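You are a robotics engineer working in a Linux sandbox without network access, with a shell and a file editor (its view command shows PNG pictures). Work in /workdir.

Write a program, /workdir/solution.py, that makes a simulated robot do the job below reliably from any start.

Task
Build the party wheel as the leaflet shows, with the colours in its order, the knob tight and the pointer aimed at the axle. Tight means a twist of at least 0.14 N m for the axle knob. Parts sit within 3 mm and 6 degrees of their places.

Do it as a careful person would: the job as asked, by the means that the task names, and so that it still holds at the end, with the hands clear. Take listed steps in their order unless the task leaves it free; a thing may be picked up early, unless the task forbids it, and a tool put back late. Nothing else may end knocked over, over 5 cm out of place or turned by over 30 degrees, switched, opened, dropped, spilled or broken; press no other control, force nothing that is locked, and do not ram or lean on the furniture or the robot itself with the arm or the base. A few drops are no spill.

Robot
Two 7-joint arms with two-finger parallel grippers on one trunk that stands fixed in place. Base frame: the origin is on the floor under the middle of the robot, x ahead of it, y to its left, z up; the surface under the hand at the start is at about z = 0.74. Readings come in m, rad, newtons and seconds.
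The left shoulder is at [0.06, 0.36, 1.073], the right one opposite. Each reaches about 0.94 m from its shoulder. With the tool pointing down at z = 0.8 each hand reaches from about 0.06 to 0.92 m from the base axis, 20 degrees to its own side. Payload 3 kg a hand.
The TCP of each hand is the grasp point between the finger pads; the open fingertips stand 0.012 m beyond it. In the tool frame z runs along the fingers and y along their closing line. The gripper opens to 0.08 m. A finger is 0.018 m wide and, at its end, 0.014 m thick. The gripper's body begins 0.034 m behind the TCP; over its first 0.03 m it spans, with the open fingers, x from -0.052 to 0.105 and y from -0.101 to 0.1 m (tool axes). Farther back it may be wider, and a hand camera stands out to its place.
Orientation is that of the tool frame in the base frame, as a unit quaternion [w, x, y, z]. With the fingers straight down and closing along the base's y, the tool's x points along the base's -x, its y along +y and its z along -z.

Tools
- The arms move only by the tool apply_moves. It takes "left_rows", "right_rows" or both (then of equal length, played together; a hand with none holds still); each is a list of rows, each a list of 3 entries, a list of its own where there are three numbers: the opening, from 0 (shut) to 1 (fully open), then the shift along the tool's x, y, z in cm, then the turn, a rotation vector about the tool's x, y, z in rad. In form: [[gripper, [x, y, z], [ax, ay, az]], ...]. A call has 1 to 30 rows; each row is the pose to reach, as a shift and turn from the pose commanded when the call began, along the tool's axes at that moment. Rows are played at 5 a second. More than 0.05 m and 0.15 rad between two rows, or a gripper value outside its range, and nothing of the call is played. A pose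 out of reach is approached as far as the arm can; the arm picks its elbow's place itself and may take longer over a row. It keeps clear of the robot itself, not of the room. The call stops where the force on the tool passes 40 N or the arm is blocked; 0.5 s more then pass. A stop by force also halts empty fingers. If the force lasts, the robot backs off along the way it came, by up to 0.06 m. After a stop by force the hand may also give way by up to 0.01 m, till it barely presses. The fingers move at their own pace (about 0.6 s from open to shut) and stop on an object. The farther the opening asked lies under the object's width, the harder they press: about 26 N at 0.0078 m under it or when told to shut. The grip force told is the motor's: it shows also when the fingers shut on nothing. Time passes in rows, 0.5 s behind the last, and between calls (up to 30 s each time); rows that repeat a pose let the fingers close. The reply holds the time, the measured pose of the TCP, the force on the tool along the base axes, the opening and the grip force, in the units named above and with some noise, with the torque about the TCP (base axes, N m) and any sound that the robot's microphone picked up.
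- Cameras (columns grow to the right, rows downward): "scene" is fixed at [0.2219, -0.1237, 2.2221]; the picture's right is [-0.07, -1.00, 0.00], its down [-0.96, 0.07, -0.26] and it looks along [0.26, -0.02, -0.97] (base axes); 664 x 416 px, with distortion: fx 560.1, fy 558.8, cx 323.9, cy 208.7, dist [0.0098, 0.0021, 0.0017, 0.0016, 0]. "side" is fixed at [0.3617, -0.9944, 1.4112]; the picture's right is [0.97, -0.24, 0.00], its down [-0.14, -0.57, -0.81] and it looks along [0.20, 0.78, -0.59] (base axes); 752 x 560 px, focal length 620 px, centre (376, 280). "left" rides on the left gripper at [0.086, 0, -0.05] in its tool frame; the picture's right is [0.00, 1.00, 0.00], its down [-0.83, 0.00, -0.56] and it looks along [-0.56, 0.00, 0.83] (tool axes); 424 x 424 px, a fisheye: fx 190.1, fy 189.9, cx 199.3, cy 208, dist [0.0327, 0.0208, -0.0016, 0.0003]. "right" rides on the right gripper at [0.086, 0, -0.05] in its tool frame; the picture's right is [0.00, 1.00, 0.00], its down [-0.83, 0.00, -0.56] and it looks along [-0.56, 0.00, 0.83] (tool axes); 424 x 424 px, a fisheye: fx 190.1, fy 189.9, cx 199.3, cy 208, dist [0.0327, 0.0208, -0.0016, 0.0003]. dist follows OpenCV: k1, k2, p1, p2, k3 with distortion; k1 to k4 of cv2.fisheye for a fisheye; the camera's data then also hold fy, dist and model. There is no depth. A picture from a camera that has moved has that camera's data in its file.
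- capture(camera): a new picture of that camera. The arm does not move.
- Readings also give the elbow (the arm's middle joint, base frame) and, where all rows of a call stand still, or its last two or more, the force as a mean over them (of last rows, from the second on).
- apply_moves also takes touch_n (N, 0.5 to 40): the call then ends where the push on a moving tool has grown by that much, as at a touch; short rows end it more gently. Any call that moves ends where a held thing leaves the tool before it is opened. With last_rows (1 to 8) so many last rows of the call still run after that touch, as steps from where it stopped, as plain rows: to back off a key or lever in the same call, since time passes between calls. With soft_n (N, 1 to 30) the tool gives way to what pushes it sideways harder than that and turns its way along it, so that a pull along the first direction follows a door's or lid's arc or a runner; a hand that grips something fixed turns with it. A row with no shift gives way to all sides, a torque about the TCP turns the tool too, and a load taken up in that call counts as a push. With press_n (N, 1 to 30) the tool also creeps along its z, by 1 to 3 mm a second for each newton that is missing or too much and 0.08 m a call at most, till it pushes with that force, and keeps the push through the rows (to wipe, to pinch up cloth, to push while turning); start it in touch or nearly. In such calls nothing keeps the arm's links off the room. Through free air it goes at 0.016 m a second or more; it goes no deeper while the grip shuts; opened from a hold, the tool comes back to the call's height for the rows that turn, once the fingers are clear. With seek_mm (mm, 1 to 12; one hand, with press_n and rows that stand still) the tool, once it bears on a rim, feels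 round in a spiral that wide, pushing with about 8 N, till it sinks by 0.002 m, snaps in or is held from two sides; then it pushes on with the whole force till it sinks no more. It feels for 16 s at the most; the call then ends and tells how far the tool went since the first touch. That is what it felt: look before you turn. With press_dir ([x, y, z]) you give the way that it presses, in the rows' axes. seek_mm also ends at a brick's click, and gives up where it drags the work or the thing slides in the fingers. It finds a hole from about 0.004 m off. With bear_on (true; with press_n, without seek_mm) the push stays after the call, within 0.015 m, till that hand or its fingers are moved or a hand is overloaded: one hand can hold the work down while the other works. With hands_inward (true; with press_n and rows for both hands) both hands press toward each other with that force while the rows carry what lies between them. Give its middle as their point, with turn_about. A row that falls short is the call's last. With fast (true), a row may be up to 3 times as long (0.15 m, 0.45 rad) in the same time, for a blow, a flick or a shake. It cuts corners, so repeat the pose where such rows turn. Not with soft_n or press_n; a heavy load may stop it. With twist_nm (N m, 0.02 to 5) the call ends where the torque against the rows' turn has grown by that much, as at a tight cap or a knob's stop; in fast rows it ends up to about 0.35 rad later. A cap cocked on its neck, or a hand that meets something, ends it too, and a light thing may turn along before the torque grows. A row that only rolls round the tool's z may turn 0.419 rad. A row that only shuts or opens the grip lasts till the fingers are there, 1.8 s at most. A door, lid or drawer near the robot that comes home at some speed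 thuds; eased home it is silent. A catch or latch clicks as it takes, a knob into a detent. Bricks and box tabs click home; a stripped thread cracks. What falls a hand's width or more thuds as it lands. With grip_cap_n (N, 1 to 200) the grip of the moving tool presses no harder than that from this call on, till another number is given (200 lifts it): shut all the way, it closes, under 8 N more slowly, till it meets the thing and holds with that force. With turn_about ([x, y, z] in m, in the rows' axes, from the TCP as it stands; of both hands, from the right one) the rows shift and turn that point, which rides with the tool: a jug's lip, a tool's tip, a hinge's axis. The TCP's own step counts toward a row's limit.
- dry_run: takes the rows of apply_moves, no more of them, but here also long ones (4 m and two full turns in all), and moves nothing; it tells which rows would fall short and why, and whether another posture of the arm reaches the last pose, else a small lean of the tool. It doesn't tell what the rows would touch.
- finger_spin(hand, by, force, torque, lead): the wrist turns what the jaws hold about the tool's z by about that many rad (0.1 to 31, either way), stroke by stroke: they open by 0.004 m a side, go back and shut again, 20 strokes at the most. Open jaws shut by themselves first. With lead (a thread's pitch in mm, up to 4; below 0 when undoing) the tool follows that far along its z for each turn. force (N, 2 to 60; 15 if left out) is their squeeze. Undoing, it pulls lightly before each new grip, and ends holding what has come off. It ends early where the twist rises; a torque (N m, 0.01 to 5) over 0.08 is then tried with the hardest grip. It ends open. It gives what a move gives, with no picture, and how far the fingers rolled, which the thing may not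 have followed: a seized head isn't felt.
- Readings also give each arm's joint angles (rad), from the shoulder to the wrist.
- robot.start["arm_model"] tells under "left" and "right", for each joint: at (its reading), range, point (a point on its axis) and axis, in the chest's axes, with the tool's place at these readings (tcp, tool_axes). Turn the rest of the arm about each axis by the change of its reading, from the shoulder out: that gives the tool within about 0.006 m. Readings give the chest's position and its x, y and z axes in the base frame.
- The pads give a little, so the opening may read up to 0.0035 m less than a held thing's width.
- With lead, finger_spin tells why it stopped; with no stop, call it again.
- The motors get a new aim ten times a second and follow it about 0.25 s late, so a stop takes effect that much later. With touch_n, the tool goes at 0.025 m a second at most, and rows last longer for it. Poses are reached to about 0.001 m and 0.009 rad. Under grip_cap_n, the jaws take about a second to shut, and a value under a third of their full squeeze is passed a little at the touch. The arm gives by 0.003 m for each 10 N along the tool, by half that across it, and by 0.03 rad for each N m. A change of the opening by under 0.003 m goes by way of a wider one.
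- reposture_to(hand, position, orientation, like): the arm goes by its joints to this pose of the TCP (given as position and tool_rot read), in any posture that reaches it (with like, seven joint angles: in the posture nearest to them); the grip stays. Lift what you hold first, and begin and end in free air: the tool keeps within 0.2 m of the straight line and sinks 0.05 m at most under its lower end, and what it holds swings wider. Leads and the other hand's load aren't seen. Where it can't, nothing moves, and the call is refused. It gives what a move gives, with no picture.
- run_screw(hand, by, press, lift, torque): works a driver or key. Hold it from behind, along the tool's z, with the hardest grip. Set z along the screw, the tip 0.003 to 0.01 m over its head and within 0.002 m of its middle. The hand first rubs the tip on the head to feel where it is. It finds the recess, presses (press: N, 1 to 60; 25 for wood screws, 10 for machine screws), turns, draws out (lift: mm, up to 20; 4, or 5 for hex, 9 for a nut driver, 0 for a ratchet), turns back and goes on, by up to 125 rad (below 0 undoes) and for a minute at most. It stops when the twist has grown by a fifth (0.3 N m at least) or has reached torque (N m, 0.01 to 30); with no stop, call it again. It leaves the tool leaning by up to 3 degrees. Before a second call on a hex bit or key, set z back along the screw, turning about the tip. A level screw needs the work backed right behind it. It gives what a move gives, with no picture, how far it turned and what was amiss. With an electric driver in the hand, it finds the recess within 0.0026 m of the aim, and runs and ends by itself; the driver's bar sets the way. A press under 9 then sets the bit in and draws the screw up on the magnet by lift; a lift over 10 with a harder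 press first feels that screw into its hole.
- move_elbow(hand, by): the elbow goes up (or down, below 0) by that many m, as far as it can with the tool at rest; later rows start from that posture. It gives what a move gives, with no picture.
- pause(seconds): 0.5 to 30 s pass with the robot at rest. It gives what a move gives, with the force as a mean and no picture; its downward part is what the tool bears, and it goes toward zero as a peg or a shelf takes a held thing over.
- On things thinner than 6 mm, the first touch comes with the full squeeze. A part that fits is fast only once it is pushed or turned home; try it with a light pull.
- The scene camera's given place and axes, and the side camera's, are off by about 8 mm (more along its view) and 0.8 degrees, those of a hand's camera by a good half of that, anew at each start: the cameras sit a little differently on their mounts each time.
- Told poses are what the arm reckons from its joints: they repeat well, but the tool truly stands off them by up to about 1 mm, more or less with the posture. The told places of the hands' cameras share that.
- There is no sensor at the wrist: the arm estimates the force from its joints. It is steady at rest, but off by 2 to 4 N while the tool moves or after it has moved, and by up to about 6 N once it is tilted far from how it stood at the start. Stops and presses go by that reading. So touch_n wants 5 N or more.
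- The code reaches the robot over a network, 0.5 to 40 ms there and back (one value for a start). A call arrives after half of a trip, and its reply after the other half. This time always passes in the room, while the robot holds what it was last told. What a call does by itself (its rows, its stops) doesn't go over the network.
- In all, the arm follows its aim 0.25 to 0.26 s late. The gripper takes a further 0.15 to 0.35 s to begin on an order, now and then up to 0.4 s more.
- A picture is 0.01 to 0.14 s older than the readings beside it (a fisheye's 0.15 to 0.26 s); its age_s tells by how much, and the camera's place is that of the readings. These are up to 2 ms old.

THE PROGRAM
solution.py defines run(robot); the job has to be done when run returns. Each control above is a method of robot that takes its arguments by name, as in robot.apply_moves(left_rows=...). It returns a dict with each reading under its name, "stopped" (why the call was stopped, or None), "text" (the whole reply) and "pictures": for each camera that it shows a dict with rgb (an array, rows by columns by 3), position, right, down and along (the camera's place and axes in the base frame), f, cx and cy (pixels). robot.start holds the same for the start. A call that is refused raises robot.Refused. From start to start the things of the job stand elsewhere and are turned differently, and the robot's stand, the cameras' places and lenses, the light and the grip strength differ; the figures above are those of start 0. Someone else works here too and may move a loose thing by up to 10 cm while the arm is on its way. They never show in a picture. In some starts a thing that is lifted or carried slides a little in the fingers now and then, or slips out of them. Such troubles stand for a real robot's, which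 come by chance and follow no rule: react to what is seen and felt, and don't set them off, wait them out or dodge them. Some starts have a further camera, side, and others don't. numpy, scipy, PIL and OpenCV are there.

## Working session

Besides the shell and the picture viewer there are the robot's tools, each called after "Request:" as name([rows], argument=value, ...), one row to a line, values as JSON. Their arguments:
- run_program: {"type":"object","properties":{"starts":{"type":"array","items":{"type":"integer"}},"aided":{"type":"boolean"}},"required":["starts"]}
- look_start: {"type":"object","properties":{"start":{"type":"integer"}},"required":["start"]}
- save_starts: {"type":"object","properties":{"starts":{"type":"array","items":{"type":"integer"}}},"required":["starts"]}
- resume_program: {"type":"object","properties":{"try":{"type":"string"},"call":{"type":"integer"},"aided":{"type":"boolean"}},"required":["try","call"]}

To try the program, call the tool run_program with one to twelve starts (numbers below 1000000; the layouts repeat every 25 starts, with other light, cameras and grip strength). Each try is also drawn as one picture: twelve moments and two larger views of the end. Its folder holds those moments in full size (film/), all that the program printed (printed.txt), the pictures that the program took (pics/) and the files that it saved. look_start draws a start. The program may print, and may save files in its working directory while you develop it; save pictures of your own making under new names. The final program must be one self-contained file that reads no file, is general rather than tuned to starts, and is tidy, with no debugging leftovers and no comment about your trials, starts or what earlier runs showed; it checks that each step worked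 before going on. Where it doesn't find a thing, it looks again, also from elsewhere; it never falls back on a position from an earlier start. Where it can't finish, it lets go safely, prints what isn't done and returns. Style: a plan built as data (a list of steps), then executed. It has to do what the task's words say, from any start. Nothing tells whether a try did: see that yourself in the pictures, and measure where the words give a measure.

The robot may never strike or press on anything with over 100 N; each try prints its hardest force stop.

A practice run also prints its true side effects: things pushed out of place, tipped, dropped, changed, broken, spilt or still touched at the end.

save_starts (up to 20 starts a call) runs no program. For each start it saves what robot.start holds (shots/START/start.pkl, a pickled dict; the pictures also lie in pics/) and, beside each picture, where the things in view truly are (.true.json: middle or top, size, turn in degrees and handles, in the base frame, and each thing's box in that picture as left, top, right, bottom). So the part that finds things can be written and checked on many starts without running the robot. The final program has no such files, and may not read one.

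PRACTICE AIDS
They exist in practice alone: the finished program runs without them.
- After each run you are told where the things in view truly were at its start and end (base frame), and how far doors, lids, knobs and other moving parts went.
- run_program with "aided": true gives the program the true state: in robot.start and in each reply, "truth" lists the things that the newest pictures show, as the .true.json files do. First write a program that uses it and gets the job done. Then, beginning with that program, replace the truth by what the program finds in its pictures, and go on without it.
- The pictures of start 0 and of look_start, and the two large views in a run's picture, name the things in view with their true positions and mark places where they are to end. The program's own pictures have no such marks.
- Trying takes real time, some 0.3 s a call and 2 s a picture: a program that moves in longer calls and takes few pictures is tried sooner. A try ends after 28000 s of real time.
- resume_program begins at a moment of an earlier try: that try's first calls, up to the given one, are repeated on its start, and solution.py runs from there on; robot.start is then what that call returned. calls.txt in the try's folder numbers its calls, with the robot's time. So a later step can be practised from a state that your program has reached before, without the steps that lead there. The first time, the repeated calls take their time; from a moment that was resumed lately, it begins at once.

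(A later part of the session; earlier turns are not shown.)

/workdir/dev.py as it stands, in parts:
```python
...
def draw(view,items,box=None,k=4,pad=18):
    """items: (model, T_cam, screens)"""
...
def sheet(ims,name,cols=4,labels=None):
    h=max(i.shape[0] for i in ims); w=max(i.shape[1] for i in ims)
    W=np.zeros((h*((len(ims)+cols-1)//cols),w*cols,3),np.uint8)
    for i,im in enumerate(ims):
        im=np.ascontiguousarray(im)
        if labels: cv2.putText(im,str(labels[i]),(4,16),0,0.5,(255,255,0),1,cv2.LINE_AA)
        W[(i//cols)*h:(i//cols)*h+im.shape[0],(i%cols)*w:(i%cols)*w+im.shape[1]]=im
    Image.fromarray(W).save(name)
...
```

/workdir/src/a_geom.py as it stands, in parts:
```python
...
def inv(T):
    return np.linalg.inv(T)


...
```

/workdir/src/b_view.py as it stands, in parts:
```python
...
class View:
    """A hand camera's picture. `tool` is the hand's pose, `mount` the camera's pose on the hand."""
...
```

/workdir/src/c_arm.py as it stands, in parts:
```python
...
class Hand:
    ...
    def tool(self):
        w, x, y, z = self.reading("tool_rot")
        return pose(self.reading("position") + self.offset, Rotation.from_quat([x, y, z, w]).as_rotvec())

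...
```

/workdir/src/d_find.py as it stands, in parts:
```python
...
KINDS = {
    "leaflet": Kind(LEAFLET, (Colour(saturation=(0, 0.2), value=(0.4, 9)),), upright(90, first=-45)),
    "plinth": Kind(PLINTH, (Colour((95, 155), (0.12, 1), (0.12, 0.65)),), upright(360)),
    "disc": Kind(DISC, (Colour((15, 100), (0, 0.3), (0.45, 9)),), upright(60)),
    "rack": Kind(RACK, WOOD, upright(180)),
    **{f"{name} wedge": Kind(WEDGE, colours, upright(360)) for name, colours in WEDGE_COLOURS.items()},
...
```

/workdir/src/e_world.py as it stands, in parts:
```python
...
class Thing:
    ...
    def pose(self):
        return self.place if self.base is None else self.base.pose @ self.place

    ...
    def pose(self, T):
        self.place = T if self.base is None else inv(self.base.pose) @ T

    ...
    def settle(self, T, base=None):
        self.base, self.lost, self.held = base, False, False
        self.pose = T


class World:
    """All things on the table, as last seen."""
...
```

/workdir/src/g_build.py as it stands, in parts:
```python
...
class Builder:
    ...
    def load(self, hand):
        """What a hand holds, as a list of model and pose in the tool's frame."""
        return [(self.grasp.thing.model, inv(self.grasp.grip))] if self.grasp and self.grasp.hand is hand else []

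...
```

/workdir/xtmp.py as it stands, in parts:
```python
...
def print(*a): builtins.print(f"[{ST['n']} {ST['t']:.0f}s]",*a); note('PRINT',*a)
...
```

```bash
cd /workdir && for s in 124 112; do tail -n +18 runs/018_start$s/detail.txt | cut -c1-210; done; ls runs/018_start124/film
```

```text
[26 69s]   look left ring s0.73 d1.0/0.0 err[ 0.3 -0.6  0. ] tilt 0; peg s0.00 d0.0/0.0 LOST err[327.9  72.6 -10.2] tilt 0
[27 71s]      l 4  [922.2 242.9  32.3] F [0.6 3.5 1.2] w 80.0 q [   1   78   11   50  -32   20 -153] 
[28 73s]      l 6 {'touch_n': 6} [923.  242.2  24.8] F [-0.2  2.2  3.9] w 80.0 q [   1   80   11   47  -32   20 -153] 
[29 77s]      l 19 {'press_n': 8, 'press_dir': [-0.5759477775543143, -0.003814223692412317, 0.8174775894346404]} [839.8 275.   24.7] F [2.8 1.4 6.6] w 80.0 q [   3   60   -1   84  -39    1 -138] 
[30 78s]      l 4  [838.7 275.8  69.8] F [-0.3  2.1  1. ] w 80.0 q [   1   54    2   88  -40    4 -139] 
[31 84s]      l 27  [799.8 211.2 200.5] F [-0.3 -0.3  0.7] w 80.0 q [ 19  46 -12  70   9  65  -4] 
[32 84s]   look left peg s0.42 d3.6/0.0 err[ 0.6 -4.4  0.3] tilt 0
[32 84s] PRINT    now [838.5 212.2 740. ] 0.0 err[-0.5 -1.8  0. ] tilt 0
[33 90s]      l 11  [449.5 438.9 288.9] F [ 0.3 -0.6  1. ] w 80.0 q [ 12 -25 -23 149 -11  55  -3] 
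[33 90s] PRINT TOW red wedge cost 6.6 lean 35 slack 0.010 wind 2.47 [ 938.5 -353.3] to [ 904.  -436.4]
[34 94s]      r 16  [ 702.4 -512.7  175.3] F [-1.8  0.1 -0.2] w 80.0 q [ -18   24    5  116    7   22 -122] 
[35 98s]      r 15  [ 931.  -422.3   71.7] F [-2.1  0.7  0.2] w 80.0 q [ -14   73   16   54  -21   20 -175] 
[36 98s]   look right red wedge s0.47 d4.0/0.4 err[-0.4  1.1 -0.1] tilt 0
[37 99s]      r 4  [ 935.3 -418.4   30.2] F [-0.9  0.1 -0.4] w 80.0 q [ -12   82   16   44  -21   21 -178] 
[38 101s]      r 6 {'touch_n': 6} [ 936.1 -419.2   22.3] F [-2.6  0.8  3.5] w 80.0 q [ -12   84   17   41  -21   21 -178] 
[39 105s]      r 19 {'press_n': 8, 'press_dir': [-0.5775120545419277, 0.0013879472580041212, 0.8163809775228541]} [ 899.2 -502.6   22.1] F [0.1 5.4 7.9] w 80.0 q [ -23   76   20   60  -23   13 -184] 
[40 107s]      r 4  [ 897.4 -504.3   66.2] F [ 0.3  1.3 -0.7] w 80.0 q [ -24   68   20   66  -23   14 -182] 
[41 113s]      r 29  [ 820.6 -384.8  200.8] F [-0.9 -0.4 -0.9] w 80.0 q [  8  48 -16  66  13  67  -5] 
[42 113s]   look right 
[42 113s] PRINT    now [ 908.  -428.5  740. ] 0.0 err[-2.   0.5 -0.1] tilt 0
[42 113s] PRINT The party wheel is built.
[43 118s]      r 12  [ 439.3 -620.8  289.2] F [-0.5  0.   0.3] w 80.0 q [ -2 -14 -32 138  -9  54 -28] 
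[43 118s] PRINT cpu 43
[26 69s]   look left peg s0.29 d3.1/0.0 err[-1.7  2.1  0.3] tilt 0; peg s0.47 d1.4/0.0 err[-0.3  0.8  0.3] tilt 0
[27 72s]      l 4  [932.4 328.2  56.7] F [-1.3  0.3 -0.3] w 79.9 q [  -5   75    7   56  -35    5 -152] 
[28 74s]      l 6 {'touch_n': 6} [932.6 327.7  47.8] F [-1.3  0.5 -0.1] w 79.9 q [  -4   77    7   54  -35    5 -152] stopped in row 6 (left hand): the force on the tool changed by as much as was asked; the com
[29 78s]      l 18 {'press_n': 8, 'press_dir': [-0.7074474996751524, -0.004459903845191936, 0.7067518266414786]} [849.9 360.5  21.6] F [ 1.4 -0.8  3.1] w 79.9 q [   4   65  -12   83  -36  -16 -138] 
[30 79s]      l 4  [849.  361.1  70.5] F [ 0.2 -0.3 -0.3] w 79.9 q [   2   58  -10   88  -39  -14 -138] 
[31 86s]      l 29  [814.6 300.1 199.6] F [-0.6  0.1 -1. ] w 79.9 q [ 14  47 -14  68  11  66  -4] 
[32 86s]   look left peg s0.00 d18.7/168.2 err[-0.6  1.3 -0.2] tilt 90
[33 91s]      l 13  [814.7 301.1 200.9] F [ 0.3 -0.5 -0.4] w 79.9 q [  5  46   0  69   0  65 -91] 
[34 91s]   look left ring s0.02 d0.0/0.0 LOST err[-0.2 -0.9  0. ] tilt 0; peg s0.36 d4.3/0.0 err[-3.5 -3.9  0.3] tilt 0; peg s0.41 d3.8/0.0 err[-3.  -2.   0.3] tilt 0
[34 91s] PRINT    now [942.8 306.2 745.8] 90.0 err[-1.1  0.8 -0.2] tilt 90
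[34 91s] PRINT The party wheel is built.
[35 98s]      l 15  [449.9 438.9 290.5] F [-0.2 -0.8 -1. ] w 79.9 q [  0 -24 -11 149  -6  54  -7] 
[35 98s] PRINT cpu 42
00_0s.png
01_7s.png
02_17s.png
03_23s.png
04_29s.png
05_62s.png
06_77s.png
07_84s.png
08_90s.png
09_98s.png
10_113s.png
11_118s.png
```

View /workdir/runs/018_start124/film.png

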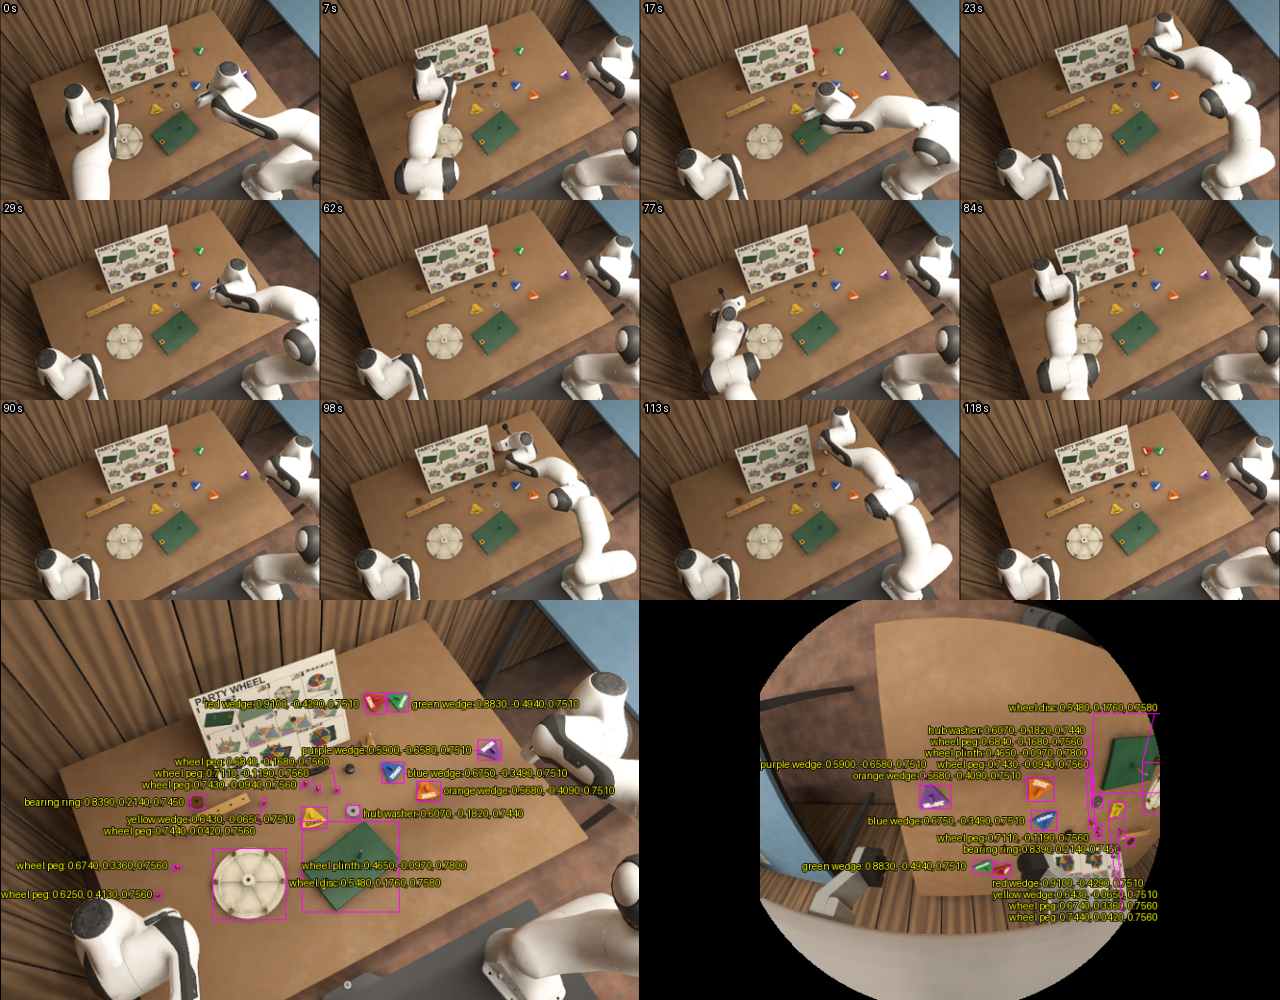

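```bash
cd /workdir && export OMP_NUM_THREADS=1; cat >> dev.py <<'EOF'

def looks(run,s):
    L=pickle.load(open(f'/workdir/runs/{run:03d}_start{s}/looks.pkl','rb')); M={p['cam']:p['mount'] for p in L}; out=[]
    for p in L:
        v=View(p,p['width'],M[p['cam']]); v.cam=p['cam']; v.truth=p['truth']; v.n=p['n']; v.rec=p; out.append(v)
    return out
def world_at(v):
    W=World(); W.table=v.rec['table']; S=v.rec['world']
    for order in (None,'plinth','stand','disc'):
        for t,(name,T,lost,held,fitted,base) in zip(W.things,S):
            if T is not None and base==order: t.settle(T,W[base] if base else None); t.lost,t.held,t.fitted=lost,held,fitted
    return W
def at(L,n): return next(v for v in L if v.n>=n)
def show(v,W,k=2,only=None):
    C=inv(v.camera); items=[(t.model,C@t.pose,()) for t in W.things if t.place is not None and not t.lost and not t.held and (only is None or t.name in only)]
    h=v.rec['held']
    if h and h[1]==v.cam: items.append((KINDS[h[0]].model,C@v.tool@inv(h[2]),()))
    return draw(v,items,box=(0,0,424),k=k)
EOF
python - <<'EOF'
from dev import *
for s in (124,112,111,105):
    L=looks(18,s); W=world_at(L[10]); TR={tuple(t['centre']) for v in L[:10] for t in v.truth if t['name']=='wheel peg'}
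    print(s,[ (t.pose[:2,3].round(3).tolist(),round(1e3*min(np.linalg.norm(t.pose[:2,3]-c[:2]) for c in TR))) for t in W.things if t.name=='peg' and t.place is not None],[t.name for t in W.things if t.lost])
L=looks(18,124); W=world_at(L[10])
sheet([show(v,W,k=1.3) for v in L[:4]+L[10:12]],'v/a.png',3)
EOF
```

```text
124 [([1.058, 0.123], 324), ([0.674, 0.335], 1), ([0.625, 0.412], 1), ([0.743, -0.095], 1), ([0.682, -0.17], 2), ([0.712, -0.121], 2)] []
112 [([0.598, 0.103], 1), ([0.75, 0.004], 1), ([0.836, 0.273], 1), ([0.904, 0.389], 1), ([0.935, 0.28], 1), ([0.684, 0.138], 3)] []
111 [([0.591, 0.129], 2), ([0.713, 0.313], 2), ([0.737, 0.142], 1), ([0.86, 0.355], 2), ([0.744, 0.049], 1), ([0.737, 0.016], 2)] []
105 [([0.731, 0.447], 1), ([0.703, 0.216], 2), ([0.642, 0.121], 3), ([0.735, 0.049], 1), ([0.87, 0.345], 1), ([0.768, 0.067], 1)] []
```

View /workdir/v/a.png

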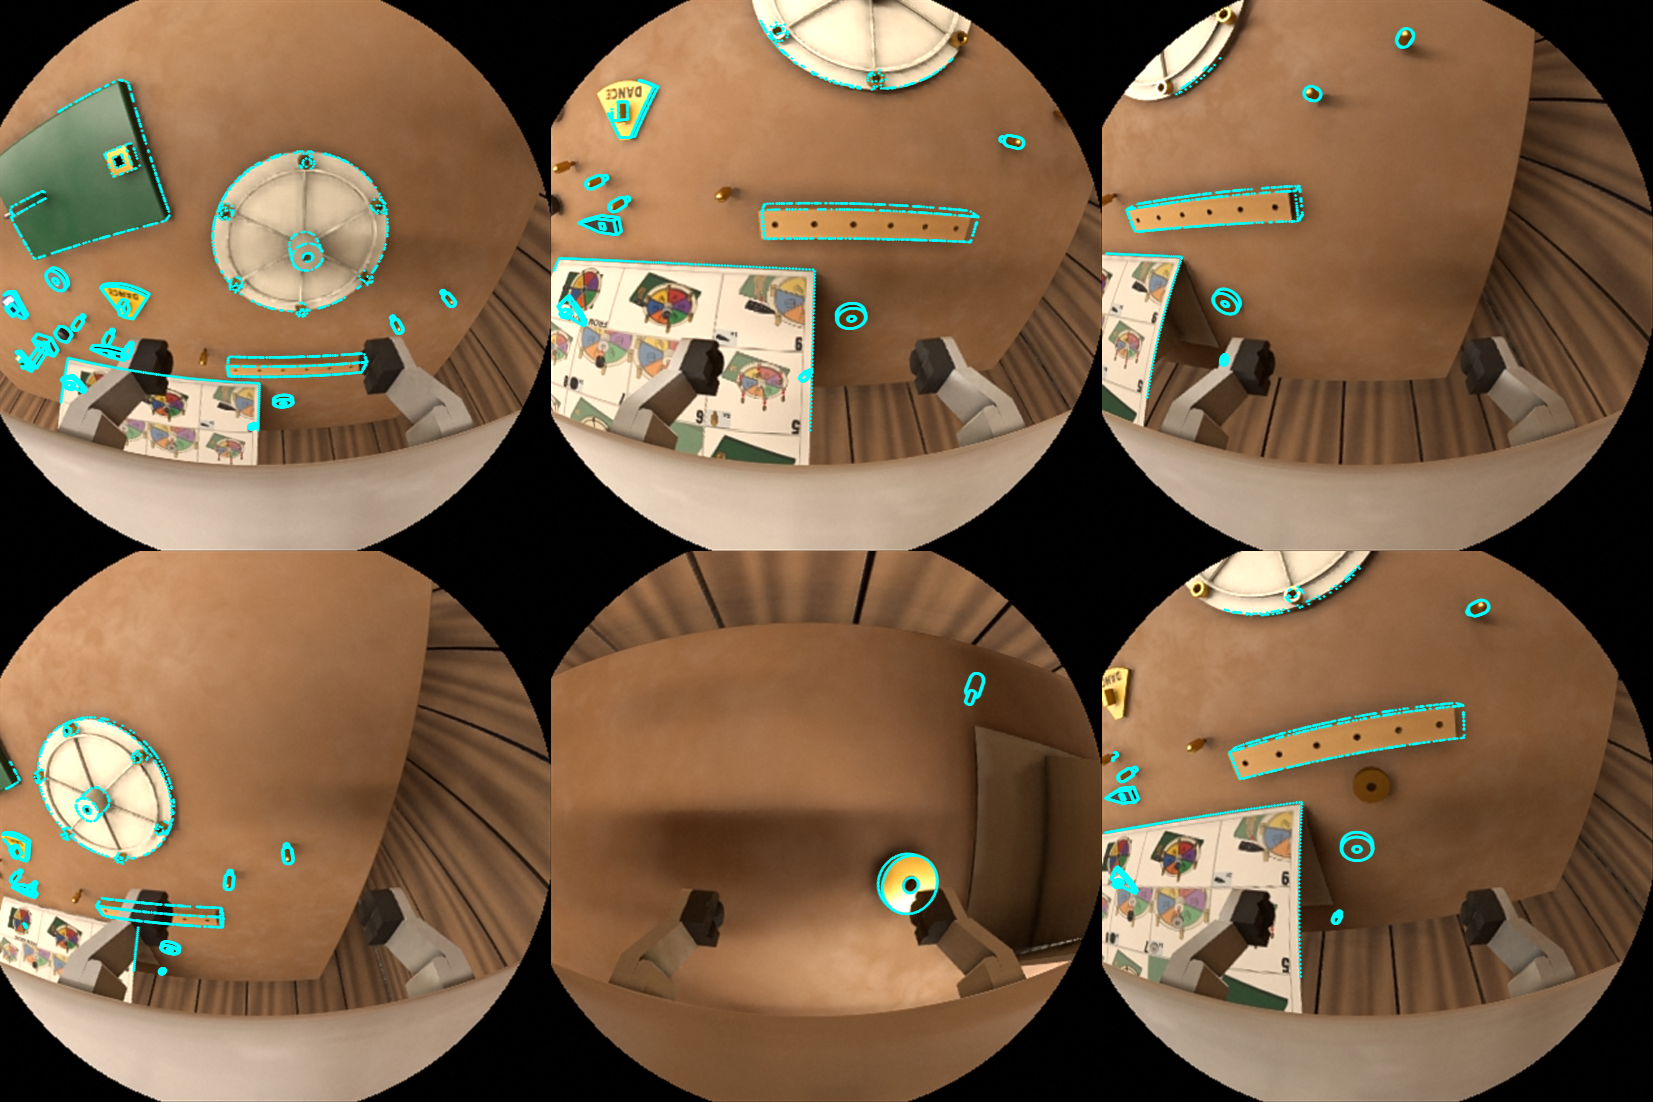

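```bash
cd /workdir && ls && wc -l src/*.py && cat mk.sh && cat src/a_geom.py src/a_hand.py src/a_parts.py src/b_view.py
```

```text
__pycache__
cam.py
dev.py
e1.py
e2.py
e3.py
e4.py
e5.py
e5.txt
e6.py
e7.py
e8.py
e9.py
found.pkl
found0.pkl
m10.pkl
m10b.pkl
mk.sh
mounts.pkl
p1.py
p2.py
p3.py
p4.py
p5.py
p6.py
p7.py
pics
runs
shots
solution.py
src
start0
sub.py
t1.py
t2.py
t3.py
t4.py
t5.py
t6.py
t7.py
v
x1.py
x2.py
x3.py
x4.py
x5.py
xh.py
xlib.py
xlog.py
xtmp.py
xtow.py
xx.py
  180 src/a_geom.py
   27 src/a_hand.py
   45 src/a_parts.py
  213 src/b_view.py
  145 src/c_arm.py
  204 src/d_find.py
  167 src/e_world.py
  198 src/f_plan.py
  385 src/g_build.py
   45 src/h_run.py
 1609 total
#!/bin/bash
# build solution.py from the parts, plus an optional test harness
cd /workdir; cat src/[a-w]_*.py $1 > solution.py
import itertools
import time
from dataclasses import dataclass, replace
from functools import cached_property, partial

import cv2
import numpy as np
from scipy import ndimage
from scipy.optimize import linear_sum_assignment
from scipy.spatial import ConvexHull
from scipy.spatial.transform import Rotation

MM = 0.001
UP = np.array([0.0, 0.0, 1.0])
TABLE_Z = 0.74


# ---------------------------------------------------------------- poses

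def pose(position=(0, 0, 0), turn=(0, 0, 0)):
    """A 4 x 4 pose from a position and a rotation vector."""
    T = np.eye(4)
    T[:3, :3] = cv2.Rodrigues(np.asarray(turn, float))[0]
    T[:3, 3] = position
    return T


def shift(x=0.0, y=0.0, z=0.0):
    return pose((x, y, z))


def spin(angle):
    return pose(turn=(0, 0, angle))


def pitch(angle):
    return pose(turn=(0, angle, 0))


def inv(T):
    return np.linalg.inv(T)


def moved(T, points):
    return np.asarray(points) @ T[:3, :3].T + T[:3, 3]


def turn_of(T):
    return Rotation.from_matrix(T[:3, :3]).as_rotvec()


def yaw_of(T):
    return float(np.arctan2(T[1, 0], T[0, 0]))


def tilt_of(T):
    return float(np.arccos(np.clip(T[2, 2], -1, 1)))


def wrap(angle, period=2 * np.pi):
    return (angle + period / 2) % period - period / 2


def unit(v):
    return v / (np.linalg.norm(v, axis=-1, keepdims=True) + 1e-12)


def apart(A, B):
    """The distance between two poses as seen from above."""
    return float(np.linalg.norm(A[:2, 3] - B[:2, 3]))


# ---------------------------------------------------------------- shapes

def along_edges(starts, ends, spacing):
    """Evenly spaced points on segments, with the index of each point's segment."""
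    counts = np.maximum(1, np.round(np.linalg.norm(ends - starts, axis=1) / spacing)).astype(int)
    index = np.repeat(np.arange(len(counts)), counts)
    share = np.concatenate([(np.arange(n) + 0.5) / n for n in counts])
    return starts[index] + share[:, None] * (ends - starts)[index], index


def areas(triangles):
    return np.linalg.norm(np.cross(triangles[:, 1] - triangles[:, 0], triangles[:, 2] - triangles[:, 0]), axis=1) / 2


class Solid:
    """A convex body, given by its corners in mm."""

    def __init__(self, corners, weight=1.0, creases=0.5):
        corners = np.asarray(corners, float) * MM
        hull = ConvexHull(corners)
        self.corners = corners[hull.vertices]
        self.planes = hull.equations[np.unique(hull.equations.round(5), axis=0, return_index=True)[1]]
        self.weight, self.creases = weight, creases
        self.middle = np.average(corners[hull.simplices].mean(1), axis=0, weights=areas(corners[hull.simplices]))
        self.radius = np.linalg.norm(self.corners - self.middle, axis=1).max()
        face, k = np.nonzero(hull.neighbors > np.arange(len(hull.neighbors))[:, None])
        one, other = hull.equations[face, :3], hull.equations[hull.neighbors[face, k], :3]
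        bent = (one * other).sum(1) < 1 - 1e-6
        self.edges = (corners[hull.simplices[face, (k + 1) % 3]][bent],
                      corners[hull.simplices[face, (k + 2) % 3]][bent], one[bent], other[bent])

    def hides(self, points, eye):
        """Which of the points lie behind this body, seen from the eye."""
        rays = eye - points
        near = np.linalg.norm(np.cross(self.middle - points, unit(rays)), axis=1) < self.radius
        height = points[near] @ self.planes[:, :3].T + self.planes[:, 3] + 0.15 * MM
        rate = rays[near] @ self.planes[:, :3].T + 1e-12
        enter = np.where(rate < 0, -height / rate, 0).max(1, initial=0)
        leave = np.where(rate > 0, -height / rate, 1).min(1, initial=1)
        near[near] = enter < leave
        return near

    def distance(self, points):
        """A lower bound of the points' distance from the body, negative inside it."""
        return (points @ self.planes[:, :3].T + self.planes[:, 3]).max(-1)


def circle(radius, sides=32, at=(0, 0)):
    angles = np.arange(sides) * 2 * np.pi / sides
    return np.c_[np.cos(angles), np.sin(angles)] * radius + at


def oblong(length, width, at=(0, 0)):
    return np.array([(1, 1), (-1, 1), (-1, -1), (1, -1)]) * (length / 2, width / 2) + at


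def level(outline, z):
    return np.c_[outline, np.full(len(outline), z)]


def prism(outline, low, high, **kind):
    return Solid(np.r_[level(outline, low), level(outline, high)], **kind)


def lathe(profile, at=(0, 0), sides=32, **kind):
    return Solid(np.concatenate([level(circle(r, sides, at), z) for r, z in profile]), **kind)


class Model:
    """Convex bodies, and closed lines (such as the rims of holes) on their upper faces."""

    def __init__(self, solids, lines=(), spacing=1.0):
        self.solids = solids
        self.corners = np.concatenate([s.corners for s in solids])
        groups = [(*s.edges, s.weight, s.creases) for s in solids]
        for line in lines:
            up = np.tile(UP, (len(line), 1))
            groups.append((line * MM, np.roll(line, 1, 0) * MM, up, up, 1.0, None))
        columns = []
        for starts, ends, one, other, weight, creases in groups:
            points, i = along_edges(starts, ends, spacing * MM)
            sharp = np.ones(len(i)) if creases is None else ((one * other).sum(1)[i] < 0.75) * creases
            columns.append((points, unit(ends - starts)[i], one[i], other[i],
                            np.full(len(i), weight), sharp * weight))
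        (self.points, self.tangents, self.one, self.other,
         self.rim_weight, self.crease_weight) = map(np.concatenate, zip(*columns))

    def hides(self, points, eye):
        return np.any([s.hides(points, eye) for s in self.solids], axis=0)

    def distance(self, points):
        return np.min([s.distance(points) for s in self.solids], axis=0)

    @cached_property
    def cloud(self):
        """The corners, and points a few mm apart on the edges."""
        points = np.r_[self.corners, self.points]
        return points[np.unique(np.round(points / (3 * MM)), axis=0, return_index=True)[1]]

    def outline(self, eye, most):
        """Points on the edges that show from the eye, their tangents and their weights."""
        rays = eye - self.points
        one, other = (self.one * rays).sum(1) > 0, (self.other * rays).sum(1) > 0
        weight = np.where(one != other, self.rim_weight, (one & other) * self.crease_weight)
        i = np.flatnonzero(weight)
        i = i[np.random.default_rng(0).permutation(len(i))[:2 * most]]
        i = i[~self.hides(self.points[i], eye)][:most]
        return self.points[i], self.tangents[i], weight[i]


# ---------------------------------------------------------------- the hand

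def slab(side_view, half_depth, **kind):
    """A body of the hand from its (y, z) outline in the tool frame."""
    return Solid([(x, y, z) for x in (-half_depth, half_depth) for y, z in side_view], **kind)


NOMINAL_MOUNT = shift(0.086, 0, -0.0513) @ pitch(-0.5974) @ spin(np.pi / 2)
FINGER = Model([slab([(0, 9.2), (8.8, 9.2), (0, -6.3), (8.8, -6.3)], 8.75, creases=0),
                slab([(8.8, 9.2), (13.8, 9.2), (8.8, -6.3), (13.8, -6.3)], 8.75, creases=0),
                slab([(7.3, -6.3), (15, -6.3), (17.3, -22), (25.3, -22)], 8.75, creases=0),
                slab([(11.5, -22.5), (25.3, -22.5), (11.5, -33), (25.3, -33)], 8.75, weight=0)], spacing=0.6)
FINGER_TIP, FINGER_HALF = 12.3 * MM, 9 * MM
FINGER_BULK = Model([slab([(0, 12.3), (14.5, 12.3), (0, -7), (15, -7)], 9),
                     slab([(7, -7), (15, -7), (11, -34), (26, -22), (26, -34)], 10)], spacing=10)
PALM = Model([Solid(np.r_[level(oblong(40, 202), -34), level(oblong(66, 206), -100)]),
              prism(oblong(33, 100, (-36, 0)), -100, -45),
              Solid(np.r_[level(oblong(38, 40, (87, 0)), -42), level(oblong(38, 40, (87, 0)), -85),
                          level(oblong(10, 16, (30, 0)), -105)]),
              prism(oblong(100, 206), -150, -100)], spacing=10)
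WRIST = Model([prism(np.r_[circle(62, 8), circle(55, 8, (88, 0))], -275, -145)], spacing=15)


def finger_poses(width):
    return [np.diag([1, side, 1, 1.0]) @ shift(y=width / 2) for side in (1, -1)]


# ---------------------------------------------------------------- the parts (mm, z up from each one's foot)

def rounded_board(length, width, height, radius):
    rings = []
    for angle in np.radians([0, 30, 60, 90]):
        bulge, rise = radius * np.cos(angle), radius * np.sin(angle)
        outline = (oblong(length - 2 * radius, width - 2 * radius)[:, None] + circle(bulge, 12)).reshape(-1, 2)
        rings += [level(outline, radius - rise), level(outline, height - radius + rise)]
    return Solid(np.concatenate(rings).round(6), weight=0.6)


SIXTHS = [spin(k * np.pi / 3) for k in range(6)]
AXLE_X, SOCKET_X, BUSH_RADIUS, POCKET_RADIUS = -30.6, 96.2, 91.7, 48.5
BUSHES = circle(BUSH_RADIUS, 6)
WEDGE_ARC = np.radians(np.linspace(-28, 28, 9))

PLINTH = Model([rounded_board(229.6, 148.8, 18, 3), prism(oblong(24.1, 24.1, (SOCKET_X, 0)), 18, 32, creases=1),
                lathe([(4.8, 18), (4.8, 72)], (AXLE_X, 0), 16, weight=0.5),
                lathe([(3, 72), (3, 80)], (AXLE_X, 0), 16, weight=0.5)],
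               [level(oblong(10.3, 10.3, (SOCKET_X, 0)), 32)], spacing=1.5)
RING = Model([lathe([(19.9, 0), (19.9, 10)], creases=1)], [level(circle(5.25), 10)])
DISC = Model([lathe([(99.8, 0), (99.8, 9)], sides=96, creases=0.3), lathe([(16, 9), (16, 36)], creases=0.7),
              *[lathe([(6.8, 9), (6.8, 21)], at, 16, creases=0.7) for at in BUSHES]],
             [level(circle(5.2), 36), *[level(circle(4, 16, at), 21) for at in BUSHES]], spacing=2)
WEDGE = Model([prism(np.r_[np.c_[78.8 * np.cos(WEDGE_ARC) - POCKET_RADIUS, 78.8 * np.sin(WEDGE_ARC)],
                           [(-30.3, 7.7), (-30.3, -7.7)]], 0, 7),
               prism(oblong(18.3, 8.8, (-2, 0)), 7, 21.7, weight=0.6, creases=0.7)])
PEG = Model([lathe([(5.8, 11), (5.8, 27), (5, 30), (2.9, 32), (0.2, 32.7)], sides=16, creases=0),
             lathe([(2.8, 0), (2.8, 11)], sides=12, creases=0)], spacing=0.7)
WASHER = Model([lathe([(19, 0), (19, 8)], creases=1)], [level(circle(5.4), 8)])
KNOB = Model([lathe([(14.7, 4), (14.7, 17.2), (11, 19.6), (5, 21.3)], creases=0),
              lathe([(7, 0), (7, 4)], weight=0)])
POST = Model([prism(oblong(15.4, 15.4), 12, 58, creases=1), prism(oblong(7.8, 7.8), 58, 70, creases=1),
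              prism(oblong(9.8, 9.8), 0, 12, creases=1)])
STAND = Model([prism(oblong(40.1, 40.1), 0, 17.4, creases=1)])
POINTER = Model([prism(np.array([(-23, 10), (-23, -10), (8.3, 10), (8.3, -10), (45.4, 0)]), 0, 10, creases=0.2)],
                [level(oblong(8.3, 8.3), 10)])
TABLE = Model([prism(oblong(850, 1300), -1, 0)], spacing=10)
RACK = Model([prism(oblong(32, 236), 0, 19, creases=0.7)])
PAGE = shift(z=3 * MM) @ pitch(np.radians(30))
LEAFLET = Model([prism(oblong(40, 420, (20, 0)), 0, 3, weight=0), prism(oblong(190, 420, (95, 0)), 0, 3, weight=0),
                 Solid(moved(pitch(np.radians(30)), np.r_[level(oblong(2, 420, (1, 0)), 0), level(oblong(2, 420, (1, 0)), 298)])
                       + (0, 0, 3), creases=0)], spacing=4)


# ---------------------------------------------------------------- pictures

TINTS = np.array([[0.33, 0.34, 0.33], [1.0, -1.0, 0.0], [0.0, 0.8, -0.8]], np.float32)


TABLE_RGB = np.array([0.55, 0.435, 0.335], np.float32)


@dataclass(frozen=True)
class Colour:
    """Ranges of hue (degrees), saturation and value, under a light that gives the table TABLE_RGB."""
    hue: tuple = (0, 360)
    saturation: tuple = (0, 1)
    value: tuple = (0, 9)

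    def holds(self, hsv):
        hue, saturation, value = np.moveaxis(hsv, -1, 0)
        return (((hue - self.hue[0]) % 360 <= self.hue[1] - self.hue[0])
                & (saturation >= self.saturation[0]) & (saturation <= self.saturation[1])
                & (value >= self.value[0]) & (value <= self.value[1]))


TABLE_COLOUR = Colour((22, 34), (0.27, 0.58), (0.3, 0.85))


def to_hsv(rgb):
    return cv2.cvtColor(rgb, cv2.COLOR_RGB2HSV)


def sample(image, pixels):
    """The image's values at an array of (column, row) places."""
    flat = np.asarray(pixels, np.float32).reshape(-1, 2)
    padded = np.resize(flat, (max(1, -(-len(flat) // 1024)), 1024, 2))
    values = cv2.remap(image, padded, None, cv2.INTER_LINEAR, borderMode=cv2.BORDER_REPLICATE)
    return values.reshape(-1, *image.shape[2:])[:len(flat)].reshape(pixels.shape[:-1] + image.shape[2:])


class View:
    """A hand camera's picture. `tool` is the hand's pose, `mount` the camera's pose on the hand."""

    def __init__(self, picture, width, mount):
        told = np.eye(4)
        told[:3] = np.array([picture[k] for k in ("right", "down", "along", "position")]).T
        told[:3, :3] = Rotation.from_matrix(told[:3, :3]).as_matrix()
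        self.tool, self.mount, self.width = told @ inv(NOMINAL_MOUNT), mount, width
        self.focus = np.array([picture["f"], picture.get("fy", picture["f"])])
        self.centre = np.array([picture["cx"], picture["cy"]])
        self.bend = np.r_[np.asarray(picture.get("dist", np.zeros(4)))[3::-1], 1.0]
        self.rgb = np.asarray(picture["rgb"], np.float32)
        tints = cv2.GaussianBlur(self.rgb @ TINTS.T, (0, 0), 0.6)
        self.slopes = [cv2.Sobel(tints, -1, dx, 1 - dx, scale=1 / 8) for dx in (1, 0)]
        across, down = self.slopes
        self.tensor = np.dstack([(across * across).sum(2), (across * down).sum(2), (down * down).sum(2)])
        self.grain = float(np.sqrt(np.median((self.tensor[..., 0] + self.tensor[..., 2])[40:260, 80:320])))

    @property
    def camera(self):
        return self.tool @ self.mount

    def lens(self, points):
        """The pixels of points that are given in the camera's frame."""
        aside = np.hypot(points[..., 0], points[..., 1]) + 1e-12
        angle = np.minimum(np.arctan2(aside, points[..., 2]), 1.5)
        return self.centre + self.focus * points[..., :2] * (angle * np.polyval(self.bend, angle ** 2) / aside)[..., None]

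    def pixels(self, points):
        return self.lens(moved(inv(self.camera), points))

    def covers(self, points):
        """Which points of the camera's frame are in the lens's field, clear of the hand's body."""
        rays = unit(points)
        return (rays[..., 2] > 0.55) & (rays[..., 1] < 0.74 * rays[..., 2])

    def fingers(self):
        """The two fingers with their poses in the base frame."""
        return [(FINGER, self.tool @ T) for T in finger_poses(self.width)]

    @cached_property
    def balanced(self):
        """The picture under a light that gives the table its usual colour."""
        points = moved(inv(self.camera), (grid(0.28, 0.008) + (0.58, self.tool[1, 3], TABLE_Z)).clip(None, (1, 0.42, 1)))
        colours = sample(self.rgb, self.lens(points[self.covers(points)])) / 255
        brown = colours[Colour((12, 42), (0.34, 0.7)).holds(to_hsv(colours[None])[0])] if len(colours) else colours
        table = np.median(brown, axis=0) if len(brown) > 50 else TABLE_RGB
        return cv2.GaussianBlur(self.rgb / 255, (0, 0), 0.7) * TABLE_RGB / table

    @cached_property
    def bare(self):
        """An image that is 1 where the bare table shows."""
        return TABLE_COLOUR.holds(to_hsv(self.balanced)).astype(np.float32)

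    @cached_property
    def hsv(self):
        """The picture's hue, saturation and value, with the shade on the table evened out."""
        sums = cv2.blur(cv2.blur(np.dstack([self.balanced * self.bare[..., None], self.bare]), (45, 45)), (45, 45))
        local = (sums[..., :3] + 0.1 * TABLE_RGB) / (sums[..., 3:] + 0.1)
        return to_hsv(self.balanced * TABLE_RGB / local)

    def mask(self, bodies):
        """An image that is 0 where one of these bodies shows and 1 elsewhere."""
        mask = np.ones(self.rgb.shape[:2], np.float32)
        for model, T in bodies:
            for solid in model.solids:
                corners = moved(inv(self.camera) @ T, solid.corners)
                if (corners[:, 2] > 0).any():
                    cv2.fillConvexPoly(mask, cv2.convexHull(self.lens(corners).astype(np.int32)), 0)
        return cv2.erode(mask, np.ones((3, 3)))

    @cached_property
    def past_fingers(self):
        return self.mask(self.fingers())

    def detail(self, points):
        """How finely level ground at these points shows, in pixels a square millimetre, and the points' pixels."""
        inside = moved(inv(self.camera), points)
        pixels, distance = self.lens(inside), np.linalg.norm(inside, axis=-1)
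        detail = (self.focus[0] * MM) ** 2 * np.maximum(self.camera[2, 3] - points[..., 2], 0) / distance ** 3
        return detail * self.covers(inside) * sample(self.past_fingers, pixels), pixels


class Sight:
    """The edges of a model as they should show in a view; `T` leads from the model to the camera."""

    def __init__(self, view, model, T, screens=(), most=250):
        self.view = view
        eye = inv(T)[:3, 3]
        points, tangents, weight = model.outline(eye, most)
        seen = view.covers(moved(T, points))
        for screen, S in screens:
            into = inv(S) @ T
            seen &= ~screen.hides(moved(into, points), moved(into, eye))
        self.share = seen.mean() if len(seen) else 0.0
        self.points, self.tangents, self.weight = points[seen], tangents[seen], weight[seen]

    def lines(self, T):
        """The pixels of the edge points and the edges' normals there."""
        at = self.view.lens(moved(T, self.points))
        way = unit(self.view.lens(moved(T, self.points + 0.1 * MM * self.tangents)) - at)
        return at, way[:, ::-1] * (1, -1)

    def support(self, at, normals):
        """How well edges at these pixels agree with the picture: 0 for not at all, 1 at best."""
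        xx, xy, yy = np.moveaxis(sample(self.view.tensor, at), -1, 0)
        across = np.maximum(0, xx * normals[:, 0] ** 2 + 2 * xy * normals[:, 0] * normals[:, 1] + yy * normals[:, 1] ** 2)
        lengthwise = np.maximum(0, xx + yy - across)
        agreement = (np.sqrt(across) - np.sqrt(lengthwise)) / (np.sqrt(xx + yy) + 2 * self.view.grain + 1)
        return agreement @ self.weight / (self.weight.sum() + 1e-9)

    def match(self, T, reach):
        """For each edge point, the nearby edge of the picture: its pixel, normal and weight."""
        at, normals = self.lines(T)
        steps = np.arange(-reach - 0.5, reach + 0.51, 0.5)
        slope = 0
        for aside in (-0.8, 0, 0.8):
            places = (at + aside * normals[:, ::-1] * (1, -1))[:, None] + steps[:, None] * normals[:, None]
            slope = slope + sum(sample(s, places) * normals[:, None, k, None] for k, s in enumerate(self.view.slopes))
        power = np.linalg.norm(slope, axis=2) / 3
        before, peak, after = power[:, :-2], power[:, 1:-1], power[:, 2:]
        merit = peak * ((peak >= before) & (peak > after)) * np.exp(-(steps[1:-1] / reach) ** 2)
        best = np.arange(len(at)), merit.argmax(1)
        rows, k = best
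        low, high = power[rows, np.maximum(k - 1, 0)], power[rows, np.minimum(k + 3, len(steps) - 1)]
        centre = (before[best] - after[best] + 2 * (low - high)) / 10
        curve = (2 * (low + high) - before[best] - after[best] - 2 * peak[best]) / 7
        offset = steps[k + 1] + 0.5 * np.clip(centre / np.minimum(curve, -1e-3), -1, 1)
        strength = merit[best] ** 2 / (merit[best] ** 2 + (3 * self.view.grain + 1) ** 2)
        return at + offset[:, None] * normals, normals, self.weight * strength


def adjust(scene, spread, reaches=(4, 2.5, 1.5, 1.5)):
    """Fit numbers x (zero give or take `spread`) so that the models' edges meet the pictures' edges.

    scene(x) lists (view, model, pose in the camera, screens). Returns x and each entry's support.
    """
    spread = np.asarray(spread, float)
    x = np.zeros(len(spread))
    for reach in reaches:
        entries = scene(x)
        sights = [Sight(*entry) for entry in entries]
        matches = [s.match(entry[2], reach) for s, entry in zip(sights, entries)]
        weight = np.concatenate([m[2] for m in matches])

        def misses(y):
            return np.concatenate([((s.view.lens(moved(entry[2], s.points)) - at) * normals).sum(1)
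                                   for s, entry, (at, normals, _) in zip(sights, scene(y), matches)])

        miss = misses(x)
        J = np.array([(misses(x + d) - miss) / 1e-3 for d in np.diag(spread) * 1e-3]).T
        step = np.zeros(len(x))
        for _ in range(6):
            W = J.T * weight / (1 + ((miss + J @ step) / (0.25 * reach)) ** 2)
            step = -np.linalg.solve(W @ J + np.eye(len(x)), W @ miss + x / spread)
        x = x + step * spread
    return x, [s.support(*s.lines(entry[2])) for s, entry in zip(sights, scene(x))]


def grid(reach, step, axes=2):
    """Offsets on a level grid (or one in space) within a reach."""
    ticks = np.arange(-(reach // step), reach // step + 1) * step
    offsets = np.array(list(itertools.product(ticks, ticks, ticks if axes == 3 else [0.0])))
    return offsets[np.linalg.norm(offsets, axis=1) <= reach + 1e-9]


def search(view, model, T, offsets, screens=()):
    """The support that the picture gives to the model at pose T moved by each offset, and the share in sight."""
    to_camera = inv(view.camera)
    sight = Sight(view, model, to_camera @ T, [(m, to_camera @ S) for m, S in screens], most=80)
    if len(sight.points) < 8:
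        return np.zeros(len(offsets)), 0.0
    points = moved(to_camera @ T, sight.points) + (offsets @ to_camera[:3, :3].T)[:, None]
    return sight.support(view.lens(points), sight.lines(to_camera @ T)[1]), sight.share
```

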